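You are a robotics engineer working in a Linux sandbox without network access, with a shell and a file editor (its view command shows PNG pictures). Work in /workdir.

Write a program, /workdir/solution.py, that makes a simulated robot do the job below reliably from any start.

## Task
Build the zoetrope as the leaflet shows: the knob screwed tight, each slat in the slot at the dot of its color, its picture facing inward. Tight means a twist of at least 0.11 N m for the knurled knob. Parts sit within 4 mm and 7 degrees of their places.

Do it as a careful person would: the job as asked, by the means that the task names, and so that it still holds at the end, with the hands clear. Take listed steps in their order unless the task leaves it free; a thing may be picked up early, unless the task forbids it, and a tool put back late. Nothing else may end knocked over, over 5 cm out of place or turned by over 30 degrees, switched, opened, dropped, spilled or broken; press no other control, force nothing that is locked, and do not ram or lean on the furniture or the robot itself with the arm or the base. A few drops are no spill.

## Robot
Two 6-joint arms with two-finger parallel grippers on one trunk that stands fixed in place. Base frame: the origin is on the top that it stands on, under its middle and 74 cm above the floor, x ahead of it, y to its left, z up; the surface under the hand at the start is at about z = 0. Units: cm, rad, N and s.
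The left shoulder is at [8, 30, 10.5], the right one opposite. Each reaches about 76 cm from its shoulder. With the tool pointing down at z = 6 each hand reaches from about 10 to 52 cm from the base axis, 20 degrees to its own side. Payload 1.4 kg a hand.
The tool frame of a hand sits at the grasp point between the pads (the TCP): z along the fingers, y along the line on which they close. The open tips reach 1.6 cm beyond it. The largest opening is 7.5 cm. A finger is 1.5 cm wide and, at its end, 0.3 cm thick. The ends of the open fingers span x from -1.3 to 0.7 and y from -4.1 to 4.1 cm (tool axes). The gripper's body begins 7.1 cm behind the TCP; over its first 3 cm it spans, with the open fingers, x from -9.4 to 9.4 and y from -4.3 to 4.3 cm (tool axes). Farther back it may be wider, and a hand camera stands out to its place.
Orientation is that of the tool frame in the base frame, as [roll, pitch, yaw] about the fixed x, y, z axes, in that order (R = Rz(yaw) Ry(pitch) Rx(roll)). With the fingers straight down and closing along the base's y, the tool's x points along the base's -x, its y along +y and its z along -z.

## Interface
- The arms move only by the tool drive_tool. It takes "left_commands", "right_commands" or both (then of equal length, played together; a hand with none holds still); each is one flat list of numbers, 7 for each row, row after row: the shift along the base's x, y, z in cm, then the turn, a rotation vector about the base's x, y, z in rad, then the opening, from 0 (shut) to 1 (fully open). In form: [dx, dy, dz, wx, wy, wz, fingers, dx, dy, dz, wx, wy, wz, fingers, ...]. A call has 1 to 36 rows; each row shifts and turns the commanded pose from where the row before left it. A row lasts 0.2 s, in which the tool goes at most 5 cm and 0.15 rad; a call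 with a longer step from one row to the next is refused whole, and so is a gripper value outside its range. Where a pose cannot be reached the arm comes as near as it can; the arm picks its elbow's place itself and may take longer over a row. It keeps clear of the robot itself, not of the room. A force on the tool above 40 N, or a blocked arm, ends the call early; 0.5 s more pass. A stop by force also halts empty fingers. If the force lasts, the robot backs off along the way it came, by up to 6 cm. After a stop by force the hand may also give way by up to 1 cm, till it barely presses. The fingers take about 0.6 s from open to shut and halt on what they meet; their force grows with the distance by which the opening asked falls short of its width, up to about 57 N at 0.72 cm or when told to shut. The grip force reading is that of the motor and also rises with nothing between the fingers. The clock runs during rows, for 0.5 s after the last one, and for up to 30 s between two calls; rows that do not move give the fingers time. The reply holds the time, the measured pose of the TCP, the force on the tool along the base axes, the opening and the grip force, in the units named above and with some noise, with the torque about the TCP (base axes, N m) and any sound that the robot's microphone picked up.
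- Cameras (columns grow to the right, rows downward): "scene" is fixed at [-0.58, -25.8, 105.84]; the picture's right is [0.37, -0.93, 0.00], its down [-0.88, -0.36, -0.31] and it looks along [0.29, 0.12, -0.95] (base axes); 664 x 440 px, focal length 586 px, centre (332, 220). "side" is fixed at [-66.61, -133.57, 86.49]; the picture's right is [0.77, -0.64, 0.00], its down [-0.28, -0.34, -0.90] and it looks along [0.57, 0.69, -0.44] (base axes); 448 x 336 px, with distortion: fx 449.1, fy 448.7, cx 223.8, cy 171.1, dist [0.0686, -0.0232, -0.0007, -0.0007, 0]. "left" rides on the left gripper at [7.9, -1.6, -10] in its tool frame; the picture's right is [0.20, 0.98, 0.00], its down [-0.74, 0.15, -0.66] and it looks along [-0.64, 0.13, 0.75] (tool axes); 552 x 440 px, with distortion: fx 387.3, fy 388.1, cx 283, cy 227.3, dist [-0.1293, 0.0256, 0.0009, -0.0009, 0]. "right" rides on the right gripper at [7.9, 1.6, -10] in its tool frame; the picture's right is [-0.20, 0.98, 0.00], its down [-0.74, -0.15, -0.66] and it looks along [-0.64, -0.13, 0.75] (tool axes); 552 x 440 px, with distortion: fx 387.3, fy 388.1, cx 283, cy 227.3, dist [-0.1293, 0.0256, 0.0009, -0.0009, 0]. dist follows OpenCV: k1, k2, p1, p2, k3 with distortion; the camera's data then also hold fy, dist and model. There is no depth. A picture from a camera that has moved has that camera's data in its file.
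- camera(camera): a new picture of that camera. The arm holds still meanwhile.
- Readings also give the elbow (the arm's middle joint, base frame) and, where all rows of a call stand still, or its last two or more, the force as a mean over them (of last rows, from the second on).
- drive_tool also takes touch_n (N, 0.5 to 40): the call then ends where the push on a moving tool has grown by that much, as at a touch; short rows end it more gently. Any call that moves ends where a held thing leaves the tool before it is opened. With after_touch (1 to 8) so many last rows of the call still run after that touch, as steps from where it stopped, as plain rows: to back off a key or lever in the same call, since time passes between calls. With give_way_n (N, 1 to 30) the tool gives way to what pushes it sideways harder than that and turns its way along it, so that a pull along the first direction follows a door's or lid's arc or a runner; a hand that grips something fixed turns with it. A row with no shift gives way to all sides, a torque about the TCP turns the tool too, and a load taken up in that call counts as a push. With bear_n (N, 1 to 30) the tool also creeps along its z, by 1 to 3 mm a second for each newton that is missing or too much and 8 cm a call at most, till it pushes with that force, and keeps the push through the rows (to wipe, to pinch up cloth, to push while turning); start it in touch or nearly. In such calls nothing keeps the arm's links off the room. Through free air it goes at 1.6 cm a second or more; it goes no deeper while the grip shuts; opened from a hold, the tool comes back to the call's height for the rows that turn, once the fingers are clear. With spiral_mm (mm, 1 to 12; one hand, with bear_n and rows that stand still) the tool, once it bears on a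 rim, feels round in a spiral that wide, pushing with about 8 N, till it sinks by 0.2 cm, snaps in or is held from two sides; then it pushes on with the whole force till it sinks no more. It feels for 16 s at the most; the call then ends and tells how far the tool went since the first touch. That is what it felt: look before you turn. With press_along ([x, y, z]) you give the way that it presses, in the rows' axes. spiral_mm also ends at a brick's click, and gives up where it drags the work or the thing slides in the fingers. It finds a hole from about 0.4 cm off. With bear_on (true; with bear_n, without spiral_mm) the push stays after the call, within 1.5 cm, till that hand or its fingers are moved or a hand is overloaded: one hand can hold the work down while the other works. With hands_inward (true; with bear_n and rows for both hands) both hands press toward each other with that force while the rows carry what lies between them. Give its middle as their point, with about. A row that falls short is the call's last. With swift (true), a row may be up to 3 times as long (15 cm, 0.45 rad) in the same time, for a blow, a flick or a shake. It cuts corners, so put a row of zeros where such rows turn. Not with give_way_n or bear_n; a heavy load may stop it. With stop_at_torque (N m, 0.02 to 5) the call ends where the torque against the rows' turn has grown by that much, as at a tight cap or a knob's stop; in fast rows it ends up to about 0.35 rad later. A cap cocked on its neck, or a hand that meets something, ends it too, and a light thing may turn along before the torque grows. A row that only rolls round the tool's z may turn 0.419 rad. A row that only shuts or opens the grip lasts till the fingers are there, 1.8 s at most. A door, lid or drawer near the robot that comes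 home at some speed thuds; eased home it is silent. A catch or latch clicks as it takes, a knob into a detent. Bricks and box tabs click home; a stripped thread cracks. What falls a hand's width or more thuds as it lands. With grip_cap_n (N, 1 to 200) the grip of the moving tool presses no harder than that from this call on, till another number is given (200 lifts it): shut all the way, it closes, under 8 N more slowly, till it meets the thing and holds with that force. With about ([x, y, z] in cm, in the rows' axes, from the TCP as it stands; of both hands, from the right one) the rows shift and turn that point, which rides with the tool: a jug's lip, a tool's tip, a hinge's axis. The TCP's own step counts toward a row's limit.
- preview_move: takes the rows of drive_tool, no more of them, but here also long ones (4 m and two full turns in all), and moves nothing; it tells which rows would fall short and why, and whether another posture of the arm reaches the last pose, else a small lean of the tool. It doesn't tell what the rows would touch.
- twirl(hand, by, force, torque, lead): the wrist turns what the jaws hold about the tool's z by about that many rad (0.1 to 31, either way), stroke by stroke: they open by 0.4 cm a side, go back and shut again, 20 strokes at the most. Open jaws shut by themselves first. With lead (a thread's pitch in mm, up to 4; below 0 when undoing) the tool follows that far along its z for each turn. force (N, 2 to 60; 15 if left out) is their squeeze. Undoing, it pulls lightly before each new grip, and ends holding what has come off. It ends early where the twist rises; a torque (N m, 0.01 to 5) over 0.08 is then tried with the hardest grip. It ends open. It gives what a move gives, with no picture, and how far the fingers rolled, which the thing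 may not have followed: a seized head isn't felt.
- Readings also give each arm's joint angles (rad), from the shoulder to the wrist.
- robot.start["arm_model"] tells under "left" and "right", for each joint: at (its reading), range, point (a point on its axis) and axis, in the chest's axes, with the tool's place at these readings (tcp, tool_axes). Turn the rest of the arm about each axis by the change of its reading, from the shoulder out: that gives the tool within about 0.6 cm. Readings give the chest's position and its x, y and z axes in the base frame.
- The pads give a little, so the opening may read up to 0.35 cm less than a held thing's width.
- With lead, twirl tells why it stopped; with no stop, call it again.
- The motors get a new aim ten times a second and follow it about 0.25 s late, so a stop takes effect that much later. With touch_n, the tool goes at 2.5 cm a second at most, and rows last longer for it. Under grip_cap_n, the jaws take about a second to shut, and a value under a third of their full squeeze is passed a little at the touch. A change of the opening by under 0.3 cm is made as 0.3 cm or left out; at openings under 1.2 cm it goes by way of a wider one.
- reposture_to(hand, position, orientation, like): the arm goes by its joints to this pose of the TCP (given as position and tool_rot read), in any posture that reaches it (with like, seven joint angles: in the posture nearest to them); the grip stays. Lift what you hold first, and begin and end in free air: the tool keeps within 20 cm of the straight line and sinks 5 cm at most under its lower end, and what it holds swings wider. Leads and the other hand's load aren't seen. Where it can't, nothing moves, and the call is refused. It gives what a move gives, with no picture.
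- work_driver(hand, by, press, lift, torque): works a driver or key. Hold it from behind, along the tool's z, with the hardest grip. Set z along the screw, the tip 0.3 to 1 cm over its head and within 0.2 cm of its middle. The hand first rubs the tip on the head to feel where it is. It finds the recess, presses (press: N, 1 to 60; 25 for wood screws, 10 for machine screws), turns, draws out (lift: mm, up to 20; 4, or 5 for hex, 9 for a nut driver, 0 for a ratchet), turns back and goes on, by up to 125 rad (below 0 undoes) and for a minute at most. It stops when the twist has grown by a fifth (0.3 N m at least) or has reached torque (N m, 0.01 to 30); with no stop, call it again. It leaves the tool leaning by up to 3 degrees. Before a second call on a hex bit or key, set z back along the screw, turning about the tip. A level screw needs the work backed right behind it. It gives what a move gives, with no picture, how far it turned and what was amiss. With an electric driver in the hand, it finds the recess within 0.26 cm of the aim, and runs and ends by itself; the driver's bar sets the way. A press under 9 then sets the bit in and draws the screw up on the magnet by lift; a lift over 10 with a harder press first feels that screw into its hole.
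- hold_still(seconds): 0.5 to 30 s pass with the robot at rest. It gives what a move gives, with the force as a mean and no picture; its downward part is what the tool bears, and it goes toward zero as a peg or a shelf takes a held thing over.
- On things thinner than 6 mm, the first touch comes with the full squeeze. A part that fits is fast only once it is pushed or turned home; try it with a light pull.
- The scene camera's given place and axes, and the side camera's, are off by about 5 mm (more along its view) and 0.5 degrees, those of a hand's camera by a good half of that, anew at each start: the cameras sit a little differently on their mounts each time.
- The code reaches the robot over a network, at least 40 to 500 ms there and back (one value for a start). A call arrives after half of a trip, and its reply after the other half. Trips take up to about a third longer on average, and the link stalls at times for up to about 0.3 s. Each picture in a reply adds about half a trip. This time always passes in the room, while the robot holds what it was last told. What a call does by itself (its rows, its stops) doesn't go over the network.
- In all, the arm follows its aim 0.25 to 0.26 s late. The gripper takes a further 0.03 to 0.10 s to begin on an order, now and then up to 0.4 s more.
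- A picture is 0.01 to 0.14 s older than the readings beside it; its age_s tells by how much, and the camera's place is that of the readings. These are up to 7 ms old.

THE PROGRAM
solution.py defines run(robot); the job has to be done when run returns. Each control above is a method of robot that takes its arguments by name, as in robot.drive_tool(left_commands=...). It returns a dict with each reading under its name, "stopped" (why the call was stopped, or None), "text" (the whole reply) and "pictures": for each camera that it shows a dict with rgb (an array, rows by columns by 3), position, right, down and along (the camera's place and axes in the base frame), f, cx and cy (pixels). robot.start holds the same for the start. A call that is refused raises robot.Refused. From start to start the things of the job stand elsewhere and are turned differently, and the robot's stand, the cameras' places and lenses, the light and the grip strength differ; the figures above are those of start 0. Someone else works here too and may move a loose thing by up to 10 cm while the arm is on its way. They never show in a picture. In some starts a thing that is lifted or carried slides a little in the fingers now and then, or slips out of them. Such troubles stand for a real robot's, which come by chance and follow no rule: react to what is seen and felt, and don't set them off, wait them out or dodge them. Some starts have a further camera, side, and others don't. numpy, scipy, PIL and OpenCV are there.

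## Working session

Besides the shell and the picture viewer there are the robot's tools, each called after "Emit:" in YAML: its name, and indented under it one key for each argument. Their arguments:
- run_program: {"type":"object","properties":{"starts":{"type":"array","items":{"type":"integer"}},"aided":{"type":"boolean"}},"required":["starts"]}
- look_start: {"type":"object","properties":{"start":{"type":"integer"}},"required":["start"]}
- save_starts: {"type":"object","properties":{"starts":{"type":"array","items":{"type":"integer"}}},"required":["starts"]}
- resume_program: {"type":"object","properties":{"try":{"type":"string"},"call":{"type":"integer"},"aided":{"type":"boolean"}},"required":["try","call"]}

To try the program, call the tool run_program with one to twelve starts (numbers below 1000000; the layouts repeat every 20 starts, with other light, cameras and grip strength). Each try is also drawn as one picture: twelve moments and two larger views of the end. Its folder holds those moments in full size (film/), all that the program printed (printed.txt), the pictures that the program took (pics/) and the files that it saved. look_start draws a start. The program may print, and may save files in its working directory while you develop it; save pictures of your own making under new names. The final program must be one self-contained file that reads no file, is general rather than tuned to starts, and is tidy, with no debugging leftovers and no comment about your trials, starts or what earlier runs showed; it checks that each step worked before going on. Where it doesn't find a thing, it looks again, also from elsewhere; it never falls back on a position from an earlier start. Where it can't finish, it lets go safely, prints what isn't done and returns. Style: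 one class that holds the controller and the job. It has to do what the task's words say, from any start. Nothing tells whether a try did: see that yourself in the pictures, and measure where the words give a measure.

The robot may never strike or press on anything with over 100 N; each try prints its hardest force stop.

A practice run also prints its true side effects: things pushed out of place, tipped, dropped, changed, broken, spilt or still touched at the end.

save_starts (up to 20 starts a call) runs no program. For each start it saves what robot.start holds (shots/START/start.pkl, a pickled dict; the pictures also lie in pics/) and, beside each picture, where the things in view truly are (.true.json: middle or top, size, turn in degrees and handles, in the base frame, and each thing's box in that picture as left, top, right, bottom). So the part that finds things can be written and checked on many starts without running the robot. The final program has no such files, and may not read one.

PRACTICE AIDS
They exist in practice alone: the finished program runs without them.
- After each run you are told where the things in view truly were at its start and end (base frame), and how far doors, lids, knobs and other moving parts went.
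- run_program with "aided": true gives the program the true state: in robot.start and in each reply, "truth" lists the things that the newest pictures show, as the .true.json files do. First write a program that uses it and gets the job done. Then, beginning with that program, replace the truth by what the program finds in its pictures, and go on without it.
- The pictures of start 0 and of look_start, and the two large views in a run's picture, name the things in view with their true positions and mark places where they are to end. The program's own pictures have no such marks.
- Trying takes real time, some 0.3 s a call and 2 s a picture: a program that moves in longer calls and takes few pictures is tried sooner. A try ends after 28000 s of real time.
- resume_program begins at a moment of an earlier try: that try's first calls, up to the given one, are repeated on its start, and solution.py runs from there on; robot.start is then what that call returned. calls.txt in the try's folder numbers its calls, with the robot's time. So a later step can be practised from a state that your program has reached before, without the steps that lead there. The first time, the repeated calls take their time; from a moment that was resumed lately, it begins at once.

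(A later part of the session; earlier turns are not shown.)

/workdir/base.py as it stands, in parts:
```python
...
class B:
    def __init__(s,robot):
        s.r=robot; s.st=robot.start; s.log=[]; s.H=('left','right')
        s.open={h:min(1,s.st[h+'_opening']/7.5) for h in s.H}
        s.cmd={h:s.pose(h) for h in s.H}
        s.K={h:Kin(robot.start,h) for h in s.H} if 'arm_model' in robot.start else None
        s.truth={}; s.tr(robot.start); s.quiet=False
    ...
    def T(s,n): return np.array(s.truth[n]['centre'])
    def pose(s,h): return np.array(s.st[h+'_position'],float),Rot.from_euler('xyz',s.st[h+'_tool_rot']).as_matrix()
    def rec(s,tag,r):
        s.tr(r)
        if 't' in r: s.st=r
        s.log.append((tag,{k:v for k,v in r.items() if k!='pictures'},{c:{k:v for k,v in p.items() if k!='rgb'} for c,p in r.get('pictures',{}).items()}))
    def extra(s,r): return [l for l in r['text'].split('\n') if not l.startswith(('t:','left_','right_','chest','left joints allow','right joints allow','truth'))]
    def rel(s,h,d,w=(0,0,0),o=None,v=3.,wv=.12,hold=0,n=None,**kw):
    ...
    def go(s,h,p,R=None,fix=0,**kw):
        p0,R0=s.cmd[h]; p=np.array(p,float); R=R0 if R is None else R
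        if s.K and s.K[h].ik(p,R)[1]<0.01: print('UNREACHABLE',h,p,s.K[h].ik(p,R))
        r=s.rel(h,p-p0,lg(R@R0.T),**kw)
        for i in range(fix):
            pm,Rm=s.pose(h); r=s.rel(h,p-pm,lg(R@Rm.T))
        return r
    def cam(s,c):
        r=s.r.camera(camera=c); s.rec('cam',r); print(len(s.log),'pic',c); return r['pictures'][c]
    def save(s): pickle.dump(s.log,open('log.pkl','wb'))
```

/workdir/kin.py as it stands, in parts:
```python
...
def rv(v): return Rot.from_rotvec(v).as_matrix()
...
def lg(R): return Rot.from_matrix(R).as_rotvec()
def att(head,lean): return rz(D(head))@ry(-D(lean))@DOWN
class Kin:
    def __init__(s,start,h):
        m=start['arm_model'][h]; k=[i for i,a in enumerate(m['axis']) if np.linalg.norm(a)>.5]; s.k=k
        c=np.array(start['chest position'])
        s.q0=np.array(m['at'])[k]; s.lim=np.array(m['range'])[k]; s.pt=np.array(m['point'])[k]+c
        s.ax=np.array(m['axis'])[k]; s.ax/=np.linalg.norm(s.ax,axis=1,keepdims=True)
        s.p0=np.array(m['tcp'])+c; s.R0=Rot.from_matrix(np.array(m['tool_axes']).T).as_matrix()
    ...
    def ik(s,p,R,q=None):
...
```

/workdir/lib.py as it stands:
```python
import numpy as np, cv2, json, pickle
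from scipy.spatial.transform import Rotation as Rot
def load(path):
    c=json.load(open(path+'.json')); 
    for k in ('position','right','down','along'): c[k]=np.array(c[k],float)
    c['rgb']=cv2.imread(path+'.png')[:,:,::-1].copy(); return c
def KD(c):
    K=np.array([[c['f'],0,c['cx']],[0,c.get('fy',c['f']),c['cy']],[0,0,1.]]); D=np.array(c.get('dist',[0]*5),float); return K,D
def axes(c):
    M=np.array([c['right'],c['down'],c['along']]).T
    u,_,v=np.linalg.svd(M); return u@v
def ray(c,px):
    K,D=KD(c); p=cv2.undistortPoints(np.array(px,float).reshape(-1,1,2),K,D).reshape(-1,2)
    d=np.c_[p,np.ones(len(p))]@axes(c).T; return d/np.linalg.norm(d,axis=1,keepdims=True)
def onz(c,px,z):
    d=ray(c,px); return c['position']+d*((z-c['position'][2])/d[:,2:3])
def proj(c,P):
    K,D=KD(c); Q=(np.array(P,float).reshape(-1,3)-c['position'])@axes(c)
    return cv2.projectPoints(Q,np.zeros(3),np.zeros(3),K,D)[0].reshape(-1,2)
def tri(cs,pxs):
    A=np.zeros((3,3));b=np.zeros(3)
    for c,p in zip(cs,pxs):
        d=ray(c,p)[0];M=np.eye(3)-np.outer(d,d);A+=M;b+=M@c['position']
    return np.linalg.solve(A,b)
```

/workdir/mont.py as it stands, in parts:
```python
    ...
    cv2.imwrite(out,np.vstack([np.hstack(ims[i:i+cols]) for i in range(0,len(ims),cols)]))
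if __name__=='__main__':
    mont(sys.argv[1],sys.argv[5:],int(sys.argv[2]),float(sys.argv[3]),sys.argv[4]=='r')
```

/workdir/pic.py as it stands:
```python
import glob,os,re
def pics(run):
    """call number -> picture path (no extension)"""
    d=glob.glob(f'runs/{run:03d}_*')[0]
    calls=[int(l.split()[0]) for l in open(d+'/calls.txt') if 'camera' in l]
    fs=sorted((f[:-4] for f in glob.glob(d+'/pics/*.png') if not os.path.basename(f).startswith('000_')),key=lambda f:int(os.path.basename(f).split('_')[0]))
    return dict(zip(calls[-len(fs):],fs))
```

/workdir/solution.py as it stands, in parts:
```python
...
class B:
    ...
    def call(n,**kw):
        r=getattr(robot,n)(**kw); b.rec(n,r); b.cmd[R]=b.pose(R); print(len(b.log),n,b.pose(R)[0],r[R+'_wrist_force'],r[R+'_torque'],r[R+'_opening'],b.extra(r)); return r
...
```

View /workdir/v/a.png

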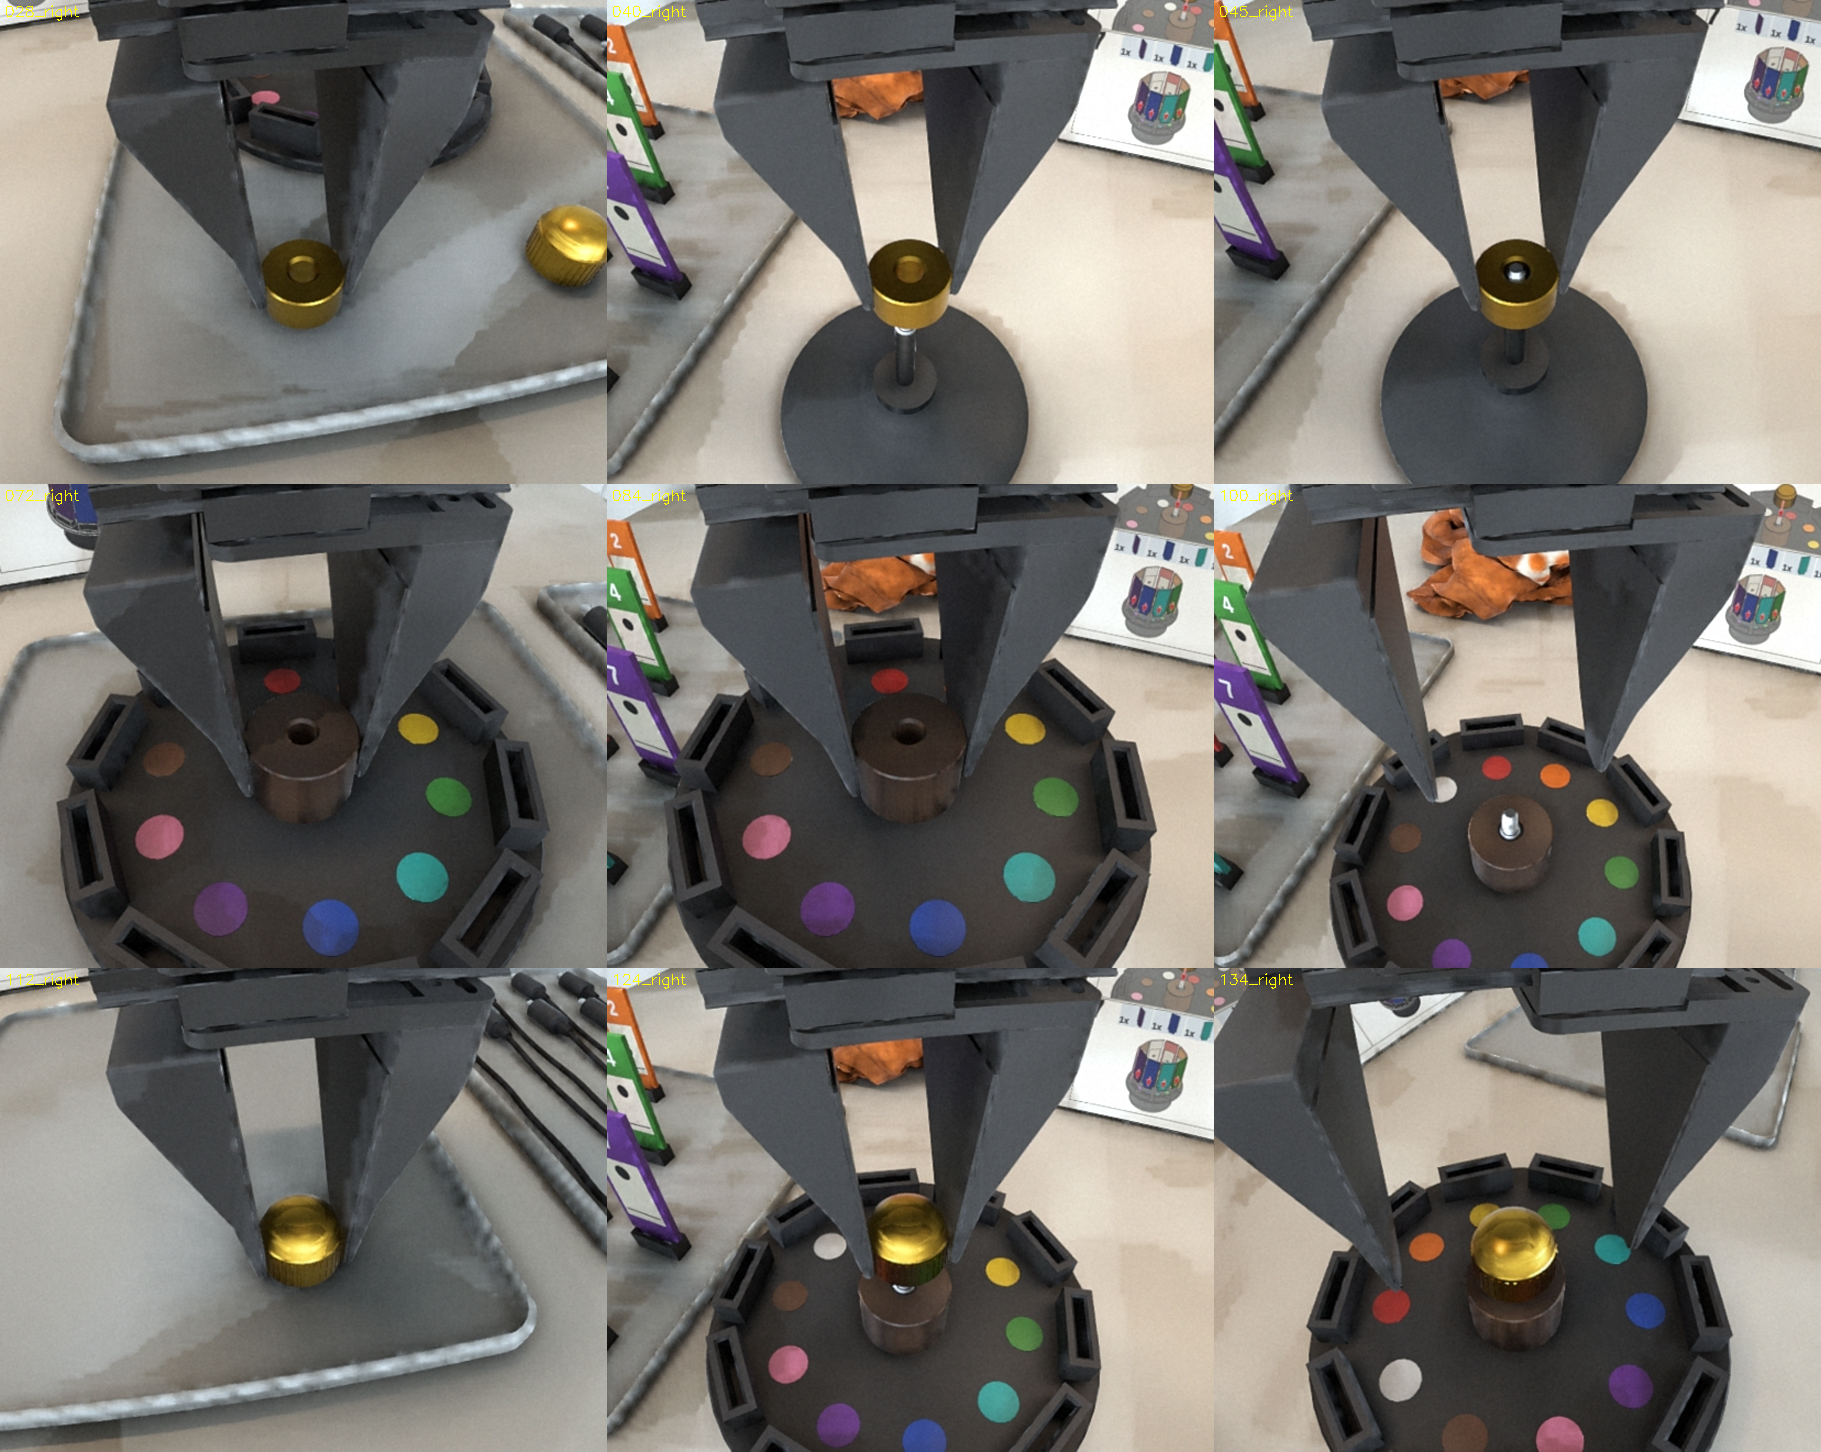

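```bash
cd /workdir; python3 - <<'EOF'
import pickle
st=pickle.load(open('shots/0/start.pkl','rb'))
open('model0.py','w').write('MODEL0='+repr({'arm_model':st['arm_model'],'chest position':st['chest position']})+'\n')
s=open('base.py').read()
s=s.replace("s.K={h:Kin(robot.start,h) for h in s.H} if 'arm_model' in robot.start else None","s.K={h:Kin(MODEL0,h) for h in s.H}")
s=s.replace("    def save(s)","""    def call(s,n,**kw):
        r=getattr(s.r,n)(**kw); s.rec(n,r); h=kw.get('hand','right'); s.cmd[h]=s.pose(h); print(len(s.log),n,r['t'],s.pose(h)[0],r[h+'_wrist_force'],r[h+'_torque'],r[h+'_opening'],s.extra(r),r['stopped']); return r
    def show(s,*ns):
        for n in ns: t=s.truth[n]; print('   ',n,t['centre'],t['yaw'],t['tilt'],t['foot_top_z'])
    def save(s)""")
open('base.py','w').write(s)
EOF
cat kin.py model0.py base.py > solution.py; cat >> solution.py <<'EOF'
def run(robot):
    b=B(robot); R='right'; L='left'; F='zoetrope foot'; n='knurled knob'; Dn='slotted disc'
    for i in range(4):
        r=b.call('twirl',hand=R,by=20,force=15,torque=.16,lead=1.); b.cam(R); b.show(n,Dn,F)
        if len(b.extra(r))>2 or r['stopped']: break
    b.rel(R,[0,0,4],o=.7); b.cam(R); b.show(n)
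    p=b.pose(R)[0]
    b.go(R,[p[0],p[1],14],att(30,0))
    b.go(R,[p[0],p[1],8.2],att(30,0)); b.cam(R)
    b.rel(R,[0,0,0],o=0,hold=3,grip_cap_n=15); b.cam(R); b.show(n,Dn,F)
    for i in range(3):
        b.rel(R,[0,0,0],[0,0,-.3],wv=.08,stop_at_torque=.3); b.cam(R); b.show(n,Dn,F)
    b.rel(R,[0,0,0],o=.7,hold=3,grip_cap_n=200); b.rel(R,[0,0,6]); b.cam(R); b.show(n,Dn,F)
    b.save()
EOF
```

```text
(no output)
```

Emit:
resume_program:
  try: "004_start0"
  call: 116
  aided: true

```text
start 0: the program ran to its end; ended at 321 s after 20 calls; force stops 0; side effects: none; picture: runs/005_start0/film.png
truly, at the start (base frame, cm): zoetrope foot middle [26.3, -18.4, 4.6], turned -7.0 degrees; brass bearing middle [20.0, -38.1, 1.1], turned 88.0 degrees; slotted disc middle [33.3, -43.6, 1.9], turned -92.0 degrees; red slat middle [26.4, 14.5, 5.4], turned -90.0 degrees; orange slat middle [39.6, 21.5, 5.4], turned -90.0 degrees; yellow slat middle [19.8, 21.5, 5.4], turned -90.0 degrees; green slat middle [33.0, 14.5, 5.4], turned -90.0 degrees; teal slat middle [19.8, 7.5, 5.4], turned -90.0 degrees; blue slat middle [39.6, 7.5, 5.4], turned -90.0 degrees; purple slat middle [26.4, 7.5, 5.4], turned -90.0 degrees; pink slat middle [19.8, 14.5, 5.4], turned -90.0 degrees; brown slat middle [33.0, 21.5, 5.4], turned -90.0 degrees; white slat middle [26.4, 21.5, 5.4], turned -90.0 degrees; knurled knob middle [19.6, -48.1, 1.5], turned 88.0 degrees; green audio plug middle [39.1, 33.4, 1.1], turned 90.0 degrees; green audio plug middle [34.1, 31.0, 1.1], turned 90.0 degrees
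truly, at the end (base frame, cm): zoetrope foot middle [24.4, -9.0, 4.6], turned -7.0 degrees; brass bearing middle [24.4, -9.0, 4.2], turned 118.0 degrees; slotted disc middle [24.4, -9.0, 6.4], turned -115.0 degrees; red slat middle [26.4, 14.5, 5.4], turned -90.0 degrees; orange slat middle [39.6, 21.5, 5.4], turned -90.0 degrees; yellow slat middle [19.8, 21.5, 5.4], turned -90.0 degrees; green slat middle [33.0, 14.5, 5.4], turned -90.0 degrees; teal slat middle [19.8, 7.5, 5.4], turned -90.0 degrees; blue slat middle [39.6, 7.5, 5.4], turned -90.0 degrees; purple slat middle [26.4, 7.5, 5.4], turned -90.0 degrees; pink slat middle [19.8, 14.5, 5.4], turned -90.0 degrees; brown slat middle [33.0, 21.5, 5.4], turned -90.0 degrees; white slat middle [26.4, 21.5, 5.4], turned -90.0 degrees; knurled knob middle [24.4, -9.0, 9.1], turned 118.0 degrees; green audio plug middle [34.1, 31.0, 1.1], turned 90.0 degrees; green audio plug middle [39.1, 33.4, 1.1], turned 90.0 degrees
.2]
3 twirl 306.5 [24.64 -9.69 10.09] [0.5, 0.9, 0.6] [0.02, -0.01, -0.01] 5.73 ['fingers rolled: 10.769', 'strokes: 6', 'stopped: the twist at the wrist rose to the torque asked for'] the twist at the wrist rose to the torque asked for
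4 pic right
    knurled knob [24.4, -9.0, 9.1] 118.0 0 [8.0, 10.1]
    slotted disc [24.4, -9.0, 6.4] -62.0 0 [4.9, 7.9]
    zoetrope foot [24.4, -9.0, 4.6] -7.0 0 [0.0, 9.2]
5 r t 307.6 p [24.87 -9.82 13.97] e [ 0.23 -0.13 -0.12] [-0.  -0.  -0.1] F [-0.4, -1.1, -1.2] [0.04, 0.01, 0.0] o 5.23 0.1 []
6 pic right
    knurled knob [24.4, -9.0, 9.1] 118.0 0 [8.0, 10.1]
7 r t 310.3 p [24.99 -9.77 14.  ] e [0.12 0.05 0.  ] [-0.   0.1  0.1] F [1.9, 2.1, 0.4] [-0.04, 0.01, 0.02] o 5.23 0.2 []
8 r t 311.3 p [25.05 -9.75  8.25] e [0.18 0.07 0.05] [-0. -0. -0.] F [-0.1, 0.6, 0.9] [-0.02, 0.04, 0.0] o 5.23 0.0 []
9 pic right
10 r t 314.1 p [24.94 -9.54  8.18] e [ 0.07  0.28 -0.02] [ 0.5  0.3 -0.3] F [0.0, 2.3, 0.9] [0.02, -0.03, -0.02] o 3.35 12.0 []
11 pic right
    knurled knob [24.4, -9.0, 9.1] 118.0 0 [8.0, 10.1]
    slotted disc [24.4, -9.0, 6.4] -64.0 0 [4.9, 7.9]
    zoetrope foot [24.4, -9.0, 4.6] -7.0 0 [0.0, 9.2]
12 r t 315.6 p [24.95 -9.58  8.17] e [ 0.08  0.24 -0.03] [ 0.4 -0.1  0.3] F [1.1, 1.8, -0.2] [-0.01, 0.0, 0.02] o 3.35 11.7 []
13 pic right
    knurled knob [24.4, -9.0, 9.1] 118.0 0 [8.0, 10.1]
    slotted disc [24.4, -9.0, 6.4] -80.0 0 [4.8, 8.0]
    zoetrope foot [24.4, -9.0, 4.6] -7.0 0 [0.0, 9.2]
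14 r t 317.1 p [24.95 -9.62  8.18] e [ 0.08  0.2  -0.02] [0.4 0.1 0.4] F [1.1, 1.9, 0.4] [-0.06, 0.0, 0.0] o 3.35 12.1 []
15 pic right
    knurled knob [24.4, -9.0, 9.1] 118.0 0 [8.0, 10.1]
    slotted disc [24.4, -9.0, 6.4] -98.0 1 [4.8, 8.1]
    zoetrope foot [24.4, -9.0, 4.6] -7.0 0 [0.0, 9.2]
16 r t 318.6 p [24.91 -9.67  8.15] e [ 0.04  0.15 -0.05] [-0.2 -0.   0.2] F [-0.2, 0.7, -0.7] [0.03, 0.02, 0.01] o 3.35 11.5 []
17 pic right
    knurled knob [24.4, -9.0, 9.1] 118.0 0 [8.0, 10.1]
    slotted disc [24.4, -9.0, 6.4] -115.0 1 [4.8, 8.1]
    zoetrope foot [24.4, -9.0, 4.6] -7.0 0 [0.0, 9.2]
18 r t 320.3 p [24.92 -9.7   8.2 ] e [0.05 0.12 0.  ] [-0.  -0.1  0.2] F [0.2, 1.0, -0.3] [0.04, -0.04, 0.04] o 5.26 0.0 []
19 r t 321.3 p [24.74 -9.85 14.11] e [-0.13 -0.03 -0.09] [-0.2  0.1  0.3] F [-0.6, -0.8, -0.9] [-0.01, -0.02, -0.03] o 5.26 0.1 []
20 pic right
    knurled knob [24.4, -9.0, 9.1] 118.0 0 [8.0, 10.1]
    slotted disc [24.4, -9.0, 6.4] -115.0 0 [4.9, 7.9]
    zoetrope foot [24.4, -9.0, 4.6] -7.0 0 [0.0, 9.2]
```

```bash
cd /workdir; tail -3 runs/005_start0/calls.txt; cat > geo.py <<'EOF'
from lib import *
from pic import pics
import sys
from scipy.optimize import least_squares
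P=pics(4); P3=pics(3)
ORDER=['red','orange','yellow','green','teal','blue','purple','pink','brown','white']
def dotc(c,px):
    im=c['rgb'].astype(float); x,y=map(int,px); col=np.median(im[y-2:y+3,x-2:x+3].reshape(-1,3),0)
    m=(np.linalg.norm(im-col,axis=2)<.5*np.linalg.norm(col-np.array([58,55,55.]))).astype(np.uint8)
    n,lab=cv2.connectedComponents(m); m=lab==lab[y,x]; ys,xs=np.nonzero(m)
    K,D=KD(c); u=cv2.undistortPoints(np.c_[xs,ys].astype(float).reshape(-1,1,2),K,D).reshape(-1,2)
    return np.array([xs.mean(),ys.mean()]),m.sum()
def un(x,y,col,row): return (551-(x-col*607)/1.1, 439-(y-row*484)/1.1)
def fit(c,d,r=4.9):
    X=np.array([[r*np.cos(-ORDER.index(k)*np.pi/5),r*np.sin(-ORDER.index(k)*np.pi/5),0] for k in d]); U=np.array([dotc(c,p)[0] for p in d.values()])
    K,D=KD(c); ok,rv,t=cv2.solvePnP(X,U,K,D,flags=cv2.SOLVEPNP_IPPE); rv,t=cv2.solvePnPRefineLM(X,U,K,D,rv,t)
    print('res',np.abs(cv2.projectPoints(X,rv,t,K,D)[0].reshape(-1,2)-U).max().round(2))
    R=cv2.Rodrigues(rv)[0]; c2=dict(c); c2['position']=(-R.T@t).ravel(); c2['right'],c2['down'],c2['along']=R
    return c2
def rect(c,z,x0,x1,y0,y1,s):
    xs=np.arange(x0,x1,1/s); ys=np.arange(y1,y0,-1/s); X,Y=np.meshgrid(xs,ys)
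    uv=proj(c,np.c_[X.ravel(),Y.ravel(),np.full(X.size,z)]).reshape(*X.shape,2).astype(np.float32)
    return cv2.remap(c['rgb'],uv[...,0],uv[...,1],cv2.INTER_CUBIC)
c=load(P[74]); A=fit(c,{'red':un(889,680,1,1),'yellow':un(1024,728,1,1),'green':un(1055,797,1,1),'teal':un(1030,877,1,1),'blue':un(938,928,1,1),'purple':un(827,908,1,1),'pink':un(766,836,1,1),'brown':un(771,759,1,1)})
c=load(P[117]); Bc=fit(c,{'red':un(1390,1306,2,2),'orange':un(1427,1247,2,2),'teal':un(1611,1249,2,2),'blue':un(1645,1310,2,2),'purple':un(1630,1386,2,2),'white':un(1400,1380,2,2)})
c=load(pics(2)[21]); C=fit(c,{'purple':un(860,316,1,0),'blue':un(955,320,1,0),'teal':un(1030,292,1,0),'white':un(840,195,1,0),'pink':un(805,275,1,0)})
c=load(pics(2)[19]); E=fit(c,{'purple':un(267,417,0,0),'blue':un(355,430,0,0),'teal':un(425,392,0,0),'white':un(251,266,0,0),'pink':un(215,366,0,0),'green':un(444,333,0,0),'red':un(305,246,0,0),'orange':un(366,253,0,0),'brown':un(214,307,0,0)})
if __name__=='__main__':
    for x in (A,Bc,C,E): print(x['position'].round(2))
    def wire(c,r0=6.9,L=1.78,W=.52,l=1.47,w=.24,h=1.3,s=3):
        im=c['rgb'].astype(float); im=(255*np.clip(im/130,0,1)**.9).astype(np.uint8)
        im=cv2.resize(im,None,fx=s,fy=s,interpolation=cv2.INTER_CUBIC)
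        def pl(P,col):
            u=(proj(c,P)+.5)*s-.5; cv2.polylines(im,[np.round(u*16).astype(np.int32)],True,col,1,cv2.LINE_AA,4)
        for k in range(10):
            a=k*np.pi/5; e=np.array([np.cos(a),np.sin(a),0]); t=np.array([-e[1],e[0],0])
            for LL,WW,z,col in((L,W,h,(255,0,0)),(l,w,h,(0,255,0)),(L,W,0,(0,0,255))):
                pl([e*(r0+i*WW)+t*j*LL+[0,0,z] for i,j in((1,1),(1,-1),(-1,-1),(-1,1))],col)
        a=np.linspace(0,2*np.pi,100)
        for r,z in((8,0),(8,-.6),(1.7,2.4),(1.7,0),(.43,2.4)): pl(np.c_[r*np.cos(a),r*np.sin(a),z+0*a],(255,255,0))
        return im[::-1,::-1,::-1]
    cv2.imwrite('v/a.png',np.vstack([wire(A)[330:],wire(C)[330:1200]]))
EOF
python3 geo.py
```

```text
134 320.3 s drive_tool
135 321.3 s drive_tool
136 321.4 s camera
res 1.85
res 0.68
res 7.52
res 53.34
[-8.18  1.41 11.86]
[-0.79  7.67 14.82]
[-14.04   6.19  13.09]
[ 2.4  21.76  9.75]
```

View /workdir/v/a.png

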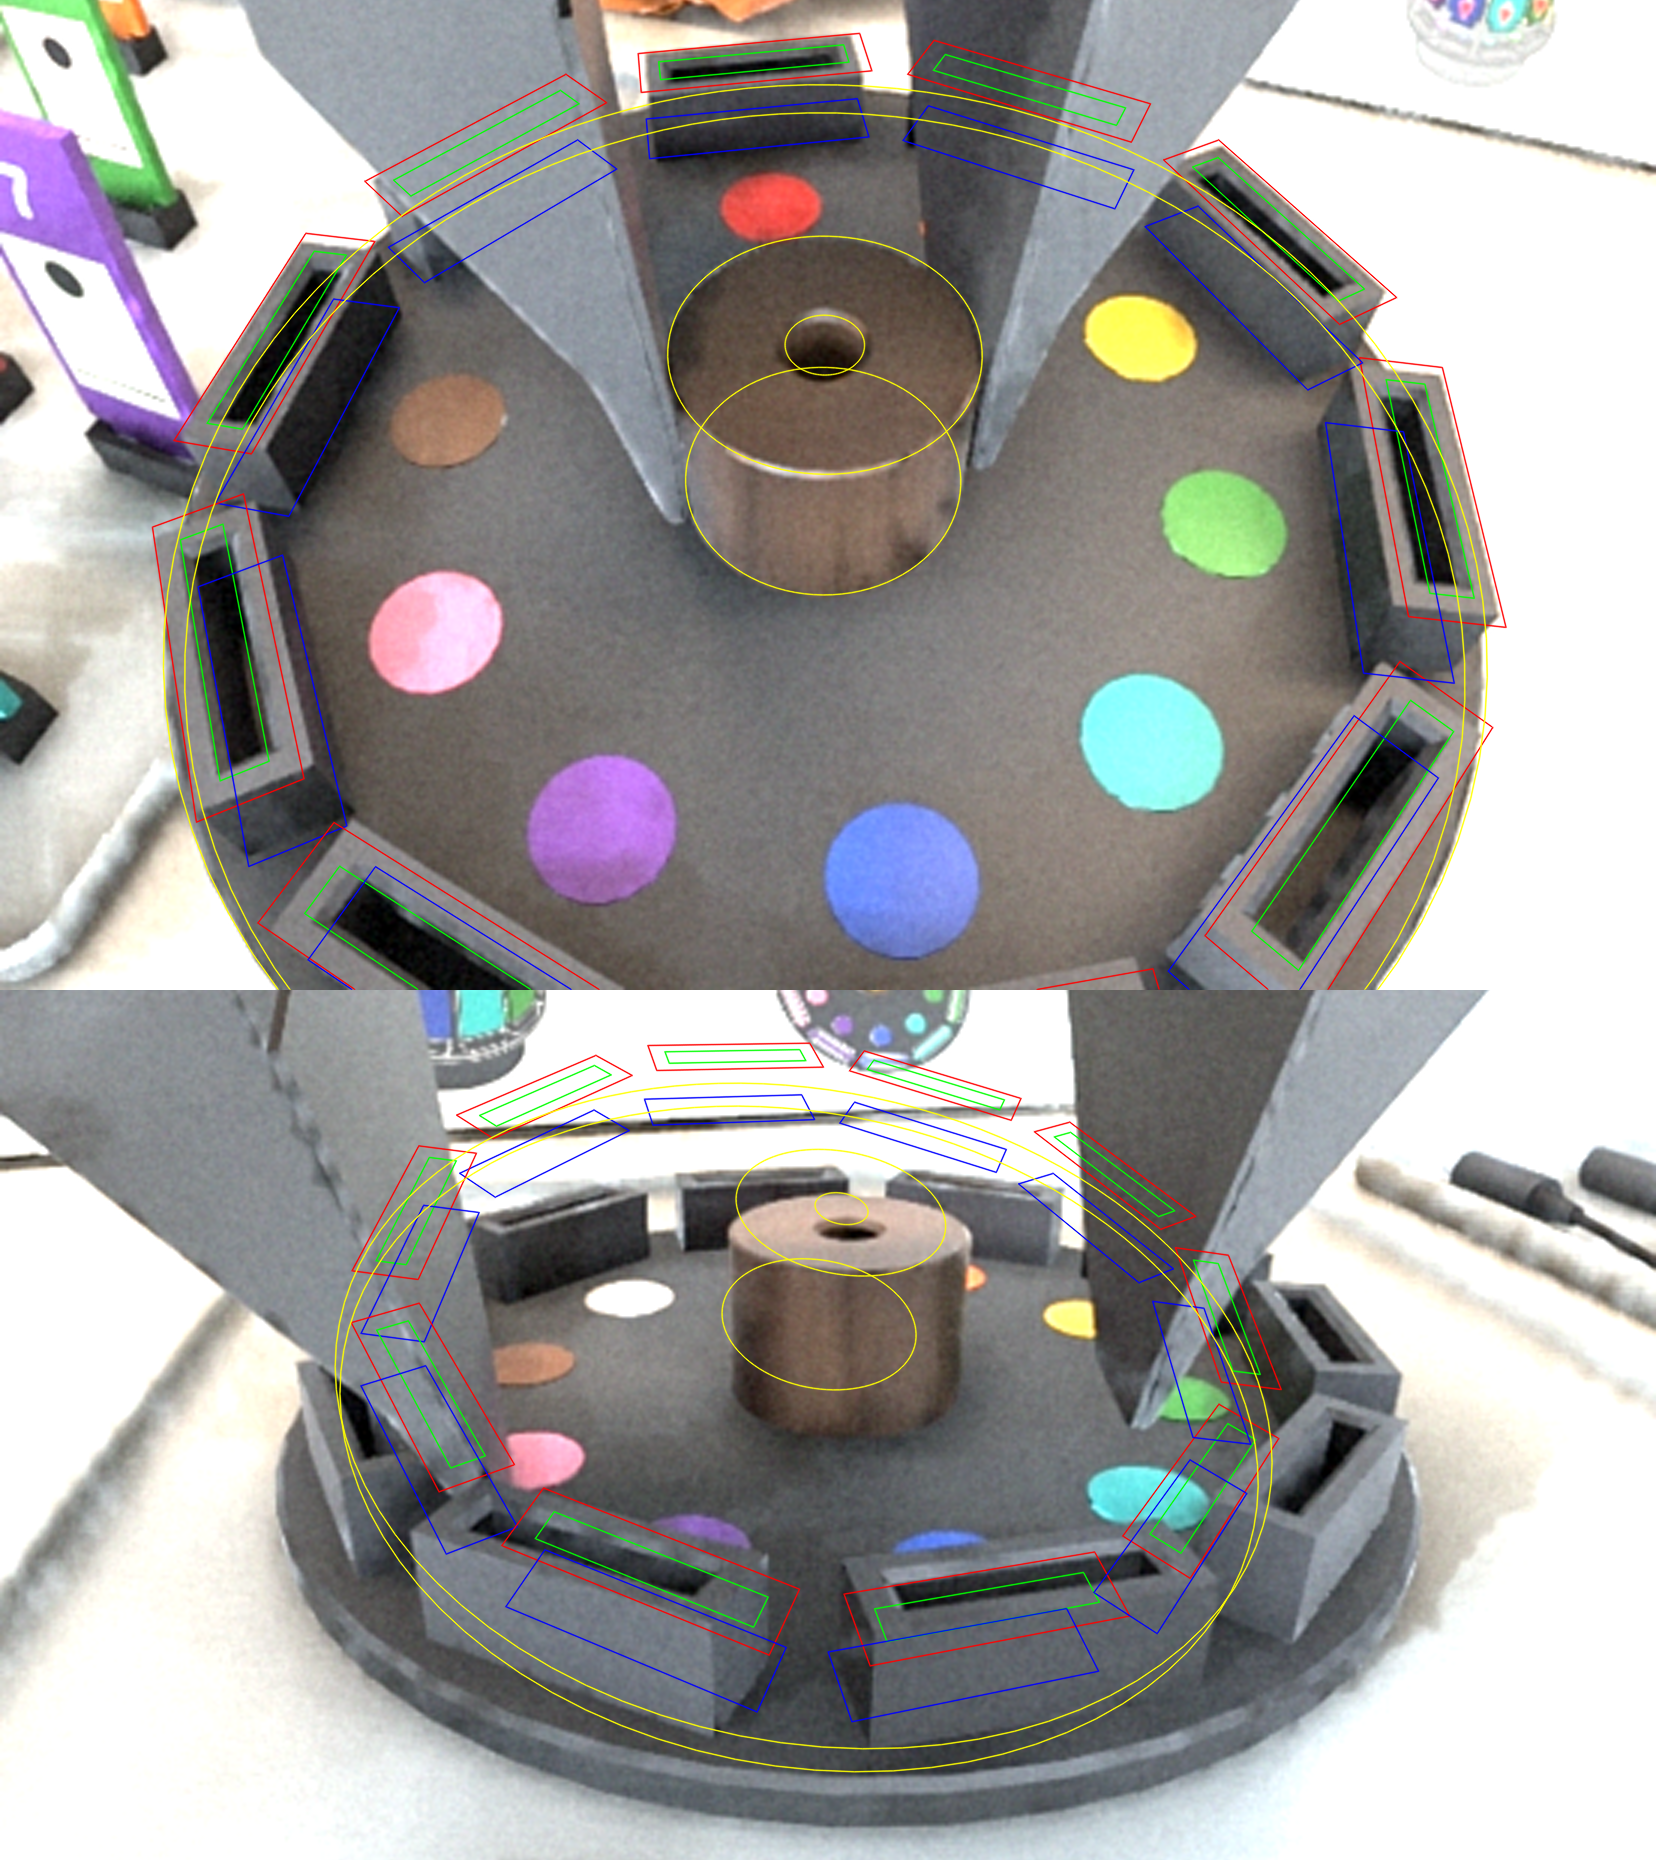

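```bash
cd /workdir; python3 -c "
from kin import *
from model0 import *
k=Kin(MODEL0,'left')
for lean in (12,15,18,20,25):
    print('lean',lean)
    for p in ((45.5,3),(45.1,26.4),(45,17),(44,1.7),(19.8,26.5),(18.5,22),(19.8,2.5),(38.6,9.7)):
        zs=[z for z in np.arange(6,24,.5) if k.ik(np.array([*p,z]),att(-90,lean))[1]>.02]
        print('  ',p,(min(zs),max(zs)) if zs else None,end='')
    print()
    for f in ((24,-10),(20,-10),(16,-10),(20,-5),(24,-5),(28,-3),(24,0)):
        A=[a for a in range(-90,200,6) if k.ik(np.array([f[0]+6.85*np.cos(D(a)),f[1]+6.85*np.sin(D(a)),16.2]),att(a-90,lean))[1]>.02]
        print('  ',f,(min(A),max(A),len(A)) if A else None,end='')
    print()
"
```

```text
lean 12
   (45.5, 3) (np.float64(6.0), np.float64(9.0))   (45.1, 26.4) (np.float64(6.0), np.float64(14.0))   (45, 17) (np.float64(6.0), np.float64(14.0))   (44, 1.7) (np.float64(6.0), np.float64(9.5))   (19.8, 26.5) (np.float64(6.0), np.float64(15.0))   (18.5, 22) (np.float64(6.0), np.float64(17.0))   (19.8, 2.5) (np.float64(6.0), np.float64(21.0))   (38.6, 9.7) (np.float64(6.0), np.float64(16.5))
   (24, -10) (42, 102, 11)   (20, -10) (24, 102, 14)   (16, -10) (12, 102, 16)   (20, -5) (-6, 114, 21)   (24, -5) (12, 114, 18)   (28, -3) (18, 120, 18)   (24, 0) (-12, 126, 24)
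lean 15
   (45.5, 3) (np.float64(6.0), np.float64(10.0))   (45.1, 26.4) (np.float64(6.0), np.float64(14.0))   (45, 17) (np.float64(6.0), np.float64(14.5))   (44, 1.7) (np.float64(6.0), np.float64(11.0))   (19.8, 26.5) (np.float64(6.0), np.float64(15.0))   (18.5, 22) (np.float64(6.0), np.float64(17.5))   (19.8, 2.5) (np.float64(6.0), np.float64(22.0))   (38.6, 9.7) (np.float64(6.0), np.float64(17.5))
   (24, -10) (24, 102, 14)   (20, -10) (6, 102, 17)   (16, -10) (-6, 96, 18)   (20, -5) (-18, 114, 23)   (24, -5) (0, 114, 20)   (28, -3) (6, 120, 20)   (24, 0) (-24, 120, 25)
lean 18
   (45.5, 3) (np.float64(6.0), np.float64(11.5))   (45.1, 26.4) (np.float64(6.0), np.float64(14.0))   (45, 17) (np.float64(6.0), np.float64(15.0))   (44, 1.7) (np.float64(6.0), np.float64(12.5))   (19.8, 26.5) (np.float64(6.0), np.float64(15.0))   (18.5, 22) (np.float64(6.0), np.float64(17.5))   (19.8, 2.5) (np.float64(6.0), np.float64(23.5))   (38.6, 9.7) (np.float64(6.0), np.float64(18.5))
   (24, -10) (12, 102, 16)   (20, -10) (0, 102, 18)   (16, -10) (-12, 96, 19)   (20, -5) (-24, 108, 23)   (24, -5) (-12, 114, 22)   (28, -3) (-6, 120, 22)   (24, 0) (-30, 120, 26)
lean 20
   (45.5, 3) (np.float64(6.0), np.float64(12.5))   (45.1, 26.4) (np.float64(6.0), np.float64(14.0))   (45, 17) (np.float64(6.0), np.float64(15.5))   (44, 1.7) (np.float64(6.0), np.float64(13.0))   (19.8, 26.5) (np.float64(6.0), np.float64(14.5))   (18.5, 22) (np.float64(6.0), np.float64(17.5))   (19.8, 2.5) (np.float64(6.0), np.float64(23.5))   (38.6, 9.7) (np.float64(6.0), np.float64(19.0))
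   (24, -10) (6, 102, 17)   (20, -10) (-12, 102, 20)   (16, -10) (-18, 96, 20)   (20, -5) (-30, 108, 24)   (24, -5) (-18, 114, 23)   (28, -3) (-6, 120, 22)   (24, 0) (-30, 120, 26)
lean 25
   (45.5, 3) (np.float64(6.0), np.float64(14.5))   (45.1, 26.4) (np.float64(6.0), np.float64(14.0))   (45, 17) (np.float64(6.0), np.float64(16.0))   (44, 1.7) (np.float64(6.0), np.float64(15.0))   (19.8, 26.5) (np.float64(6.0), np.float64(14.0))   (18.5, 22) (np.float64(6.0), np.float64(17.5))   (19.8, 2.5) (np.float64(6.0), np.float64(23.5))   (38.6, 9.7) (np.float64(6.0), np.float64(20.5))
   (24, -10) (-12, 102, 20)   (20, -10) (-24, 102, 22)   (16, -10) (-30, 96, 22)   (20, -5) (-36, 108, 25)   (24, -5) (-24, 114, 24)   (28, -3) (-18, 120, 24)   (24, 0) (-36, 114, 26)
```

```bash
cd /workdir; cat >> base.py <<'EOF'
    def ease(s,h,p,R):
        """tip the tool outward from the arm's base till the pose can be reached"""
        k=s.K[h]; a=np.arctan2(p[1]-k.pt[0][1],p[0]-k.pt[0][0]); ax=np.array([np.sin(a),-np.cos(a),0])
        for t in np.arange(0,50,1.5):
            R2=rv(ax*D(t))@R
            if k.ik(p,R2)[1]>.035: return R2
        print('NO EASE',p); return R
    def path(s,h,wps,o=None,v=2.5,**kw):
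        if o is not None: s.open[h]=o
        p,R=s.cmd[h]; pa,Ra=p,R; rows=[]
        for pb,Rb in wps:
            pb=np.array(pb,float); w=lg(Rb@Ra.T); n=int(max(1,np.ceil(np.linalg.norm(pb-pa)/v),np.ceil(np.linalg.norm(w)/.1)))
            for i in range(1,n+1):
                pi=pa+(pb-pa)*i/n; Ri=s.ease(h,pi,rv(w*i/n)@Ra); dw=lg(Ri@R.T); m=int(np.ceil(np.linalg.norm(dw)/.14+1e-9))
                rows+=[[*((pi-p)/m),*(dw/m),s.open[h]]]*m; p,R=pi,Ri
            pa,Ra=pb,Rb
        for i in range(0,len(rows),36):
            r=s.r.drive_tool(**{h+'_commands':[float(x) for row in rows[i:i+36] for x in row]},**kw); s.rec('path',r)
        s.cmd[h]=(p,R); pm,Rm=s.pose(h)
        print(len(s.log),h[0],'path t',r['t'],'p',pm,'e',pm-p,'o',r[h+'_opening'],s.extra(r))
        if r['stopped'] or 'out of reach' in r['text']: s.cmd[h]=(pm,Rm)
        return r
EOF
cat kin.py model0.py base.py > solution.py; cat >> solution.py <<'EOF'
ORDER=['red','orange','yellow','green','teal','blue','purple','pink','brown','white']
def run(robot):
    b=B(robot); R='right'; L='left'; F='zoetrope foot'; Dn='slotted disc'; LEAN=18
    b.path(R,[([24,-10,17],att(30,10)),([28,-32,17],att(10,15))])
    b.cam('scene')
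    def az(c): return (b.truth[Dn]['yaw']+90-36*ORDER.index(c)+180)%360-180
    def pick(c):
        n=c+' slat'; t=b.T(n); A=att(-90,LEAN); p=b.pose(L)[0]
        b.path(L,[([p[0],p[1],19],b.cmd[L][1]),([t[0],t[1],19],A),([t[0],t[1],13],A)],o=.35); b.cam(L)
        b.go(L,[t[0],t[1]+.4,9.4],A,fix=1); b.cam(L)
        b.rel(L,[0,0,0],o=0,hold=3); b.cam(L); b.show(n)
        b.rel(L,[0,0,2.2],v=.5); b.cam(L); b.show(n)
    def over(c):
        n=c+' slat'; p=b.pose(L)[0]; a=az(c); f=b.T(Dn); A=att(a-90,LEAN); e=np.array([np.cos(D(a)),np.sin(D(a)),0]); tg=np.array([-e[1],e[0],0])
        s=np.array([f[0],f[1],0])+6.85*e; print('az',a)
        b.path(L,[([p[0],p[1],21],att(-90,LEAN)),(s+[0,0,21]+3*e,A),(s+[0,0,17]+.4*tg,A)]); b.cam(L); b.show(n,Dn)
        for i in range(2):
            d=s+[0,0,7.3+5]-b.T(n); b.rel(L,d); b.cam(L); b.show(n,Dn)
        return e,tg
    pick('white'); e,tg=over('white'); n='white slat'
    for dr,dt in ((0,0),(.2,0),(-.2,0),(0,.25),(0,-.25),(.4,0),(-.4,0)):
        p0=b.cmd[L][0].copy()
        b.rel(L,e*dr+tg*dt); b.cam(L); print('TRY',dr,dt); b.show(n)
        b.rel(L,[0,0,-2.2],v=.2,touch_n=4); b.cam(L); b.show(n,Dn)
        b.go(L,[*b.cmd[L][0][:2],p0[2]],v=.5); b.go(L,p0)
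    b.save()
EOF
```

```text
(no output)
```

Emit:
resume_program:
  try: "005_start0"
  call: 136
  aided: true

```text
start 0: the program ran to its end; ended at 371 s after 59 calls; force stops 0; side effects: zo slat9 is still touched; picture: runs/006_start0/film.png
truly, at the start (base frame, cm): zoetrope foot middle [26.3, -18.4, 4.6], turned -7.0 degrees; brass bearing middle [20.0, -38.1, 1.1], turned 88.0 degrees; slotted disc middle [33.3, -43.6, 1.9], turned -92.0 degrees; red slat middle [26.4, 14.5, 5.4], turned -90.0 degrees; orange slat middle [39.6, 21.5, 5.4], turned -90.0 degrees; yellow slat middle [19.8, 21.5, 5.4], turned -90.0 degrees; green slat middle [33.0, 14.5, 5.4], turned -90.0 degrees; teal slat middle [19.8, 7.5, 5.4], turned -90.0 degrees; blue slat middle [39.6, 7.5, 5.4], turned -90.0 degrees; purple slat middle [26.4, 7.5, 5.4], turned -90.0 degrees; pink slat middle [19.8, 14.5, 5.4], turned -90.0 degrees; brown slat middle [33.0, 21.5, 5.4], turned -90.0 degrees; white slat middle [26.4, 21.5, 5.4], turned -90.0 degrees; knurled knob middle [19.6, -48.1, 1.5], turned 88.0 degrees; green audio plug middle [39.1, 33.4, 1.1], turned 90.0 degrees; green audio plug middle [34.1, 31.0, 1.1], turned 90.0 degrees
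truly, at the end (base frame, cm): zoetrope foot middle [24.4, -9.0, 4.6], turned -7.0 degrees; slotted disc middle [24.4, -9.0, 6.4], turned -115.0 degrees; red slat middle [26.4, 14.5, 5.4], turned -90.0 degrees; orange slat middle [39.6, 21.5, 5.4], turned -90.0 degrees; yellow slat middle [19.8, 21.5, 5.4], turned -90.0 degrees; green slat middle [33.0, 14.5, 5.4], turned -90.0 degrees; teal slat middle [19.8, 7.5, 5.4], turned -90.0 degrees; blue slat middle [39.6, 7.5, 5.4], turned -90.0 degrees; purple slat middle [26.4, 7.5, 5.4], turned -90.0 degrees; pink slat middle [19.8, 14.5, 5.4], turned -90.0 degrees; brown slat middle [33.0, 21.5, 5.4], turned -90.0 degrees; white slat middle [31.2, -7.7, 12.5], turned -80.0 degrees; knurled knob middle [24.4, -9.0, 9.1], turned 118.0 degrees; zoetrope tray middle [29.3, -43.4, 0.6], turned -92.0 degrees; slat tray middle [29.5, 14.5, 0.9], turned -90.0 degrees; orange crew t-shirt middle [58.8, 1.7, 4.4], its own corners (two of the hem, then the upper outer ends) [[68.2, 2.5, 0.4], [57.8, -0.1, 0.2], [66.9, 14.6, 1.2], [65.7, -4.2, 0.1]], the middle of its top edge [47.8, 4.9, 0.4], 12% lying open
.0, 0.0] o 0.31 57.2 []
43 pic left
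TRY 0 -0.25
    white slat [31.4, -7.8, 12.6] -80.0 1 [7.5, 17.6]
44 l t 360.7 p [31.7  -7.59 16.43] e [ 0.06 -0.06  2.13] [-0.   0.1 -0.1] F [-0.8, 2.4, -1.1] [0.0, 0.0, -0.03] o 0.31 57.2 ["stopped in row 3 (left hand): the force on the tool changed by as much as was asked; the commanded pose now lies on the row's line, as far along as the tool got"]
45 pic left
    white slat [31.4, -7.8, 12.4] -80.0 1 [7.3, 17.4]
    slotted disc [24.4, -9.0, 6.4] -115.0 0 [4.9, 7.9]
46 l t 361.6 p [31.77 -7.59 16.48] e [ 0.07  0.   -0.02] [ 0.  -0.1  0. ] F [-1.8, 1.9, -1.6] [-0.04, 0.0, 0.0] o 0.31 57.3 []
47 l t 362.4 p [31.69 -7.33 16.32] e [ 0.09 -0.04 -0.18] [0.1 0.1 0.1] F [-1.8, 2.0, -1.5] [-0.01, -0.02, 0.03] o 0.31 57.0 []
48 l t 363.2 p [31.96 -7.21 16.49] e [-0.03 -0.   -0.01] [ 0.  -0.1  0.1] F [-2.0, 1.2, -0.9] [-0.02, 0.03, 0.02] o 0.31 57.1 []
49 pic left
TRY 0.4 0
    white slat [31.6, -7.5, 12.5] -80.0 1 [7.4, 17.5]
50 l t 364.4 p [31.92 -7.2  16.3 ] e [-0.07  0.01  2.  ] [ 0.1 -0.1  0. ] F [0.5, 0.6, -0.2] [0.02, 0.0, 0.0] o 0.31 56.8 ["stopped in row 3 (left hand): the force on the tool changed by as much as was asked; the commanded pose now lies on the row's line, as far along as the tool got"]
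51 pic left
    white slat [31.6, -7.5, 12.2] -80.0 1 [7.2, 17.3]
    slotted disc [24.4, -9.0, 6.4] -115.0 0 [4.9, 7.9]
52 l t 365.3 p [32.  -7.2 16.6] e [0.08 0.   0.1 ] [ 0.  -0.1  0. ] F [-1.0, 0.8, -0.9] [0.02, 0.01, 0.01] o 0.31 57.6 []
53 l t 366.1 p [31.76 -7.27 16.51] e [0.16 0.02 0.01] [ 0.1  0.  -0.1] F [2.2, -0.9, 1.0] [-0.01, -0.01, -0.02] o 0.31 57.2 []
54 l t 366.9 p [31.39 -7.4  16.45] e [ 0.19 -0.04 -0.05] [ 0.   0.1 -0.1] F [0.9, -0.4, -1.2] [-0.03, -0.01, 0.04] o 0.31 57.2 []
55 pic left
TRY -0.4 0
    white slat [31.1, -7.6, 12.3] -80.0 2 [7.3, 17.4]
56 l t 368.7 p [31.3  -7.34 15.71] e [0.1  0.02 1.41] [ 0.   0.1 -0.2] F [1.3, -0.6, 1.8] [0.01, 0.0, -0.02] o 0.31 56.6 ["stopped in row 6 (left hand): the force on the tool changed by as much as was asked; the commanded pose now lies on the row's line, as far along as the tool got"]
57 pic left
    white slat [31.0, -7.5, 11.6] -80.0 1 [6.6, 16.7]
    slotted disc [24.4, -9.0, 6.4] -115.0 1 [4.7, 8.2]
58 l t 369.7 p [31.38 -7.42 16.54] e [ 0.08 -0.08  0.04] [-0.1 -0.1  0. ] F [-0.8, 1.5, -0.7] [-0.03, -0.03, 0.0] o 0.31 57.1 []
59 l t 370.5 p [31.66 -7.41 16.58] e [ 0.06 -0.12  0.08] [-0.1 -0.1  0.3] F [-1.6, 2.2, -1.6] [-0.01, 0.01, 0.04] o 0.31 57.4 []
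```

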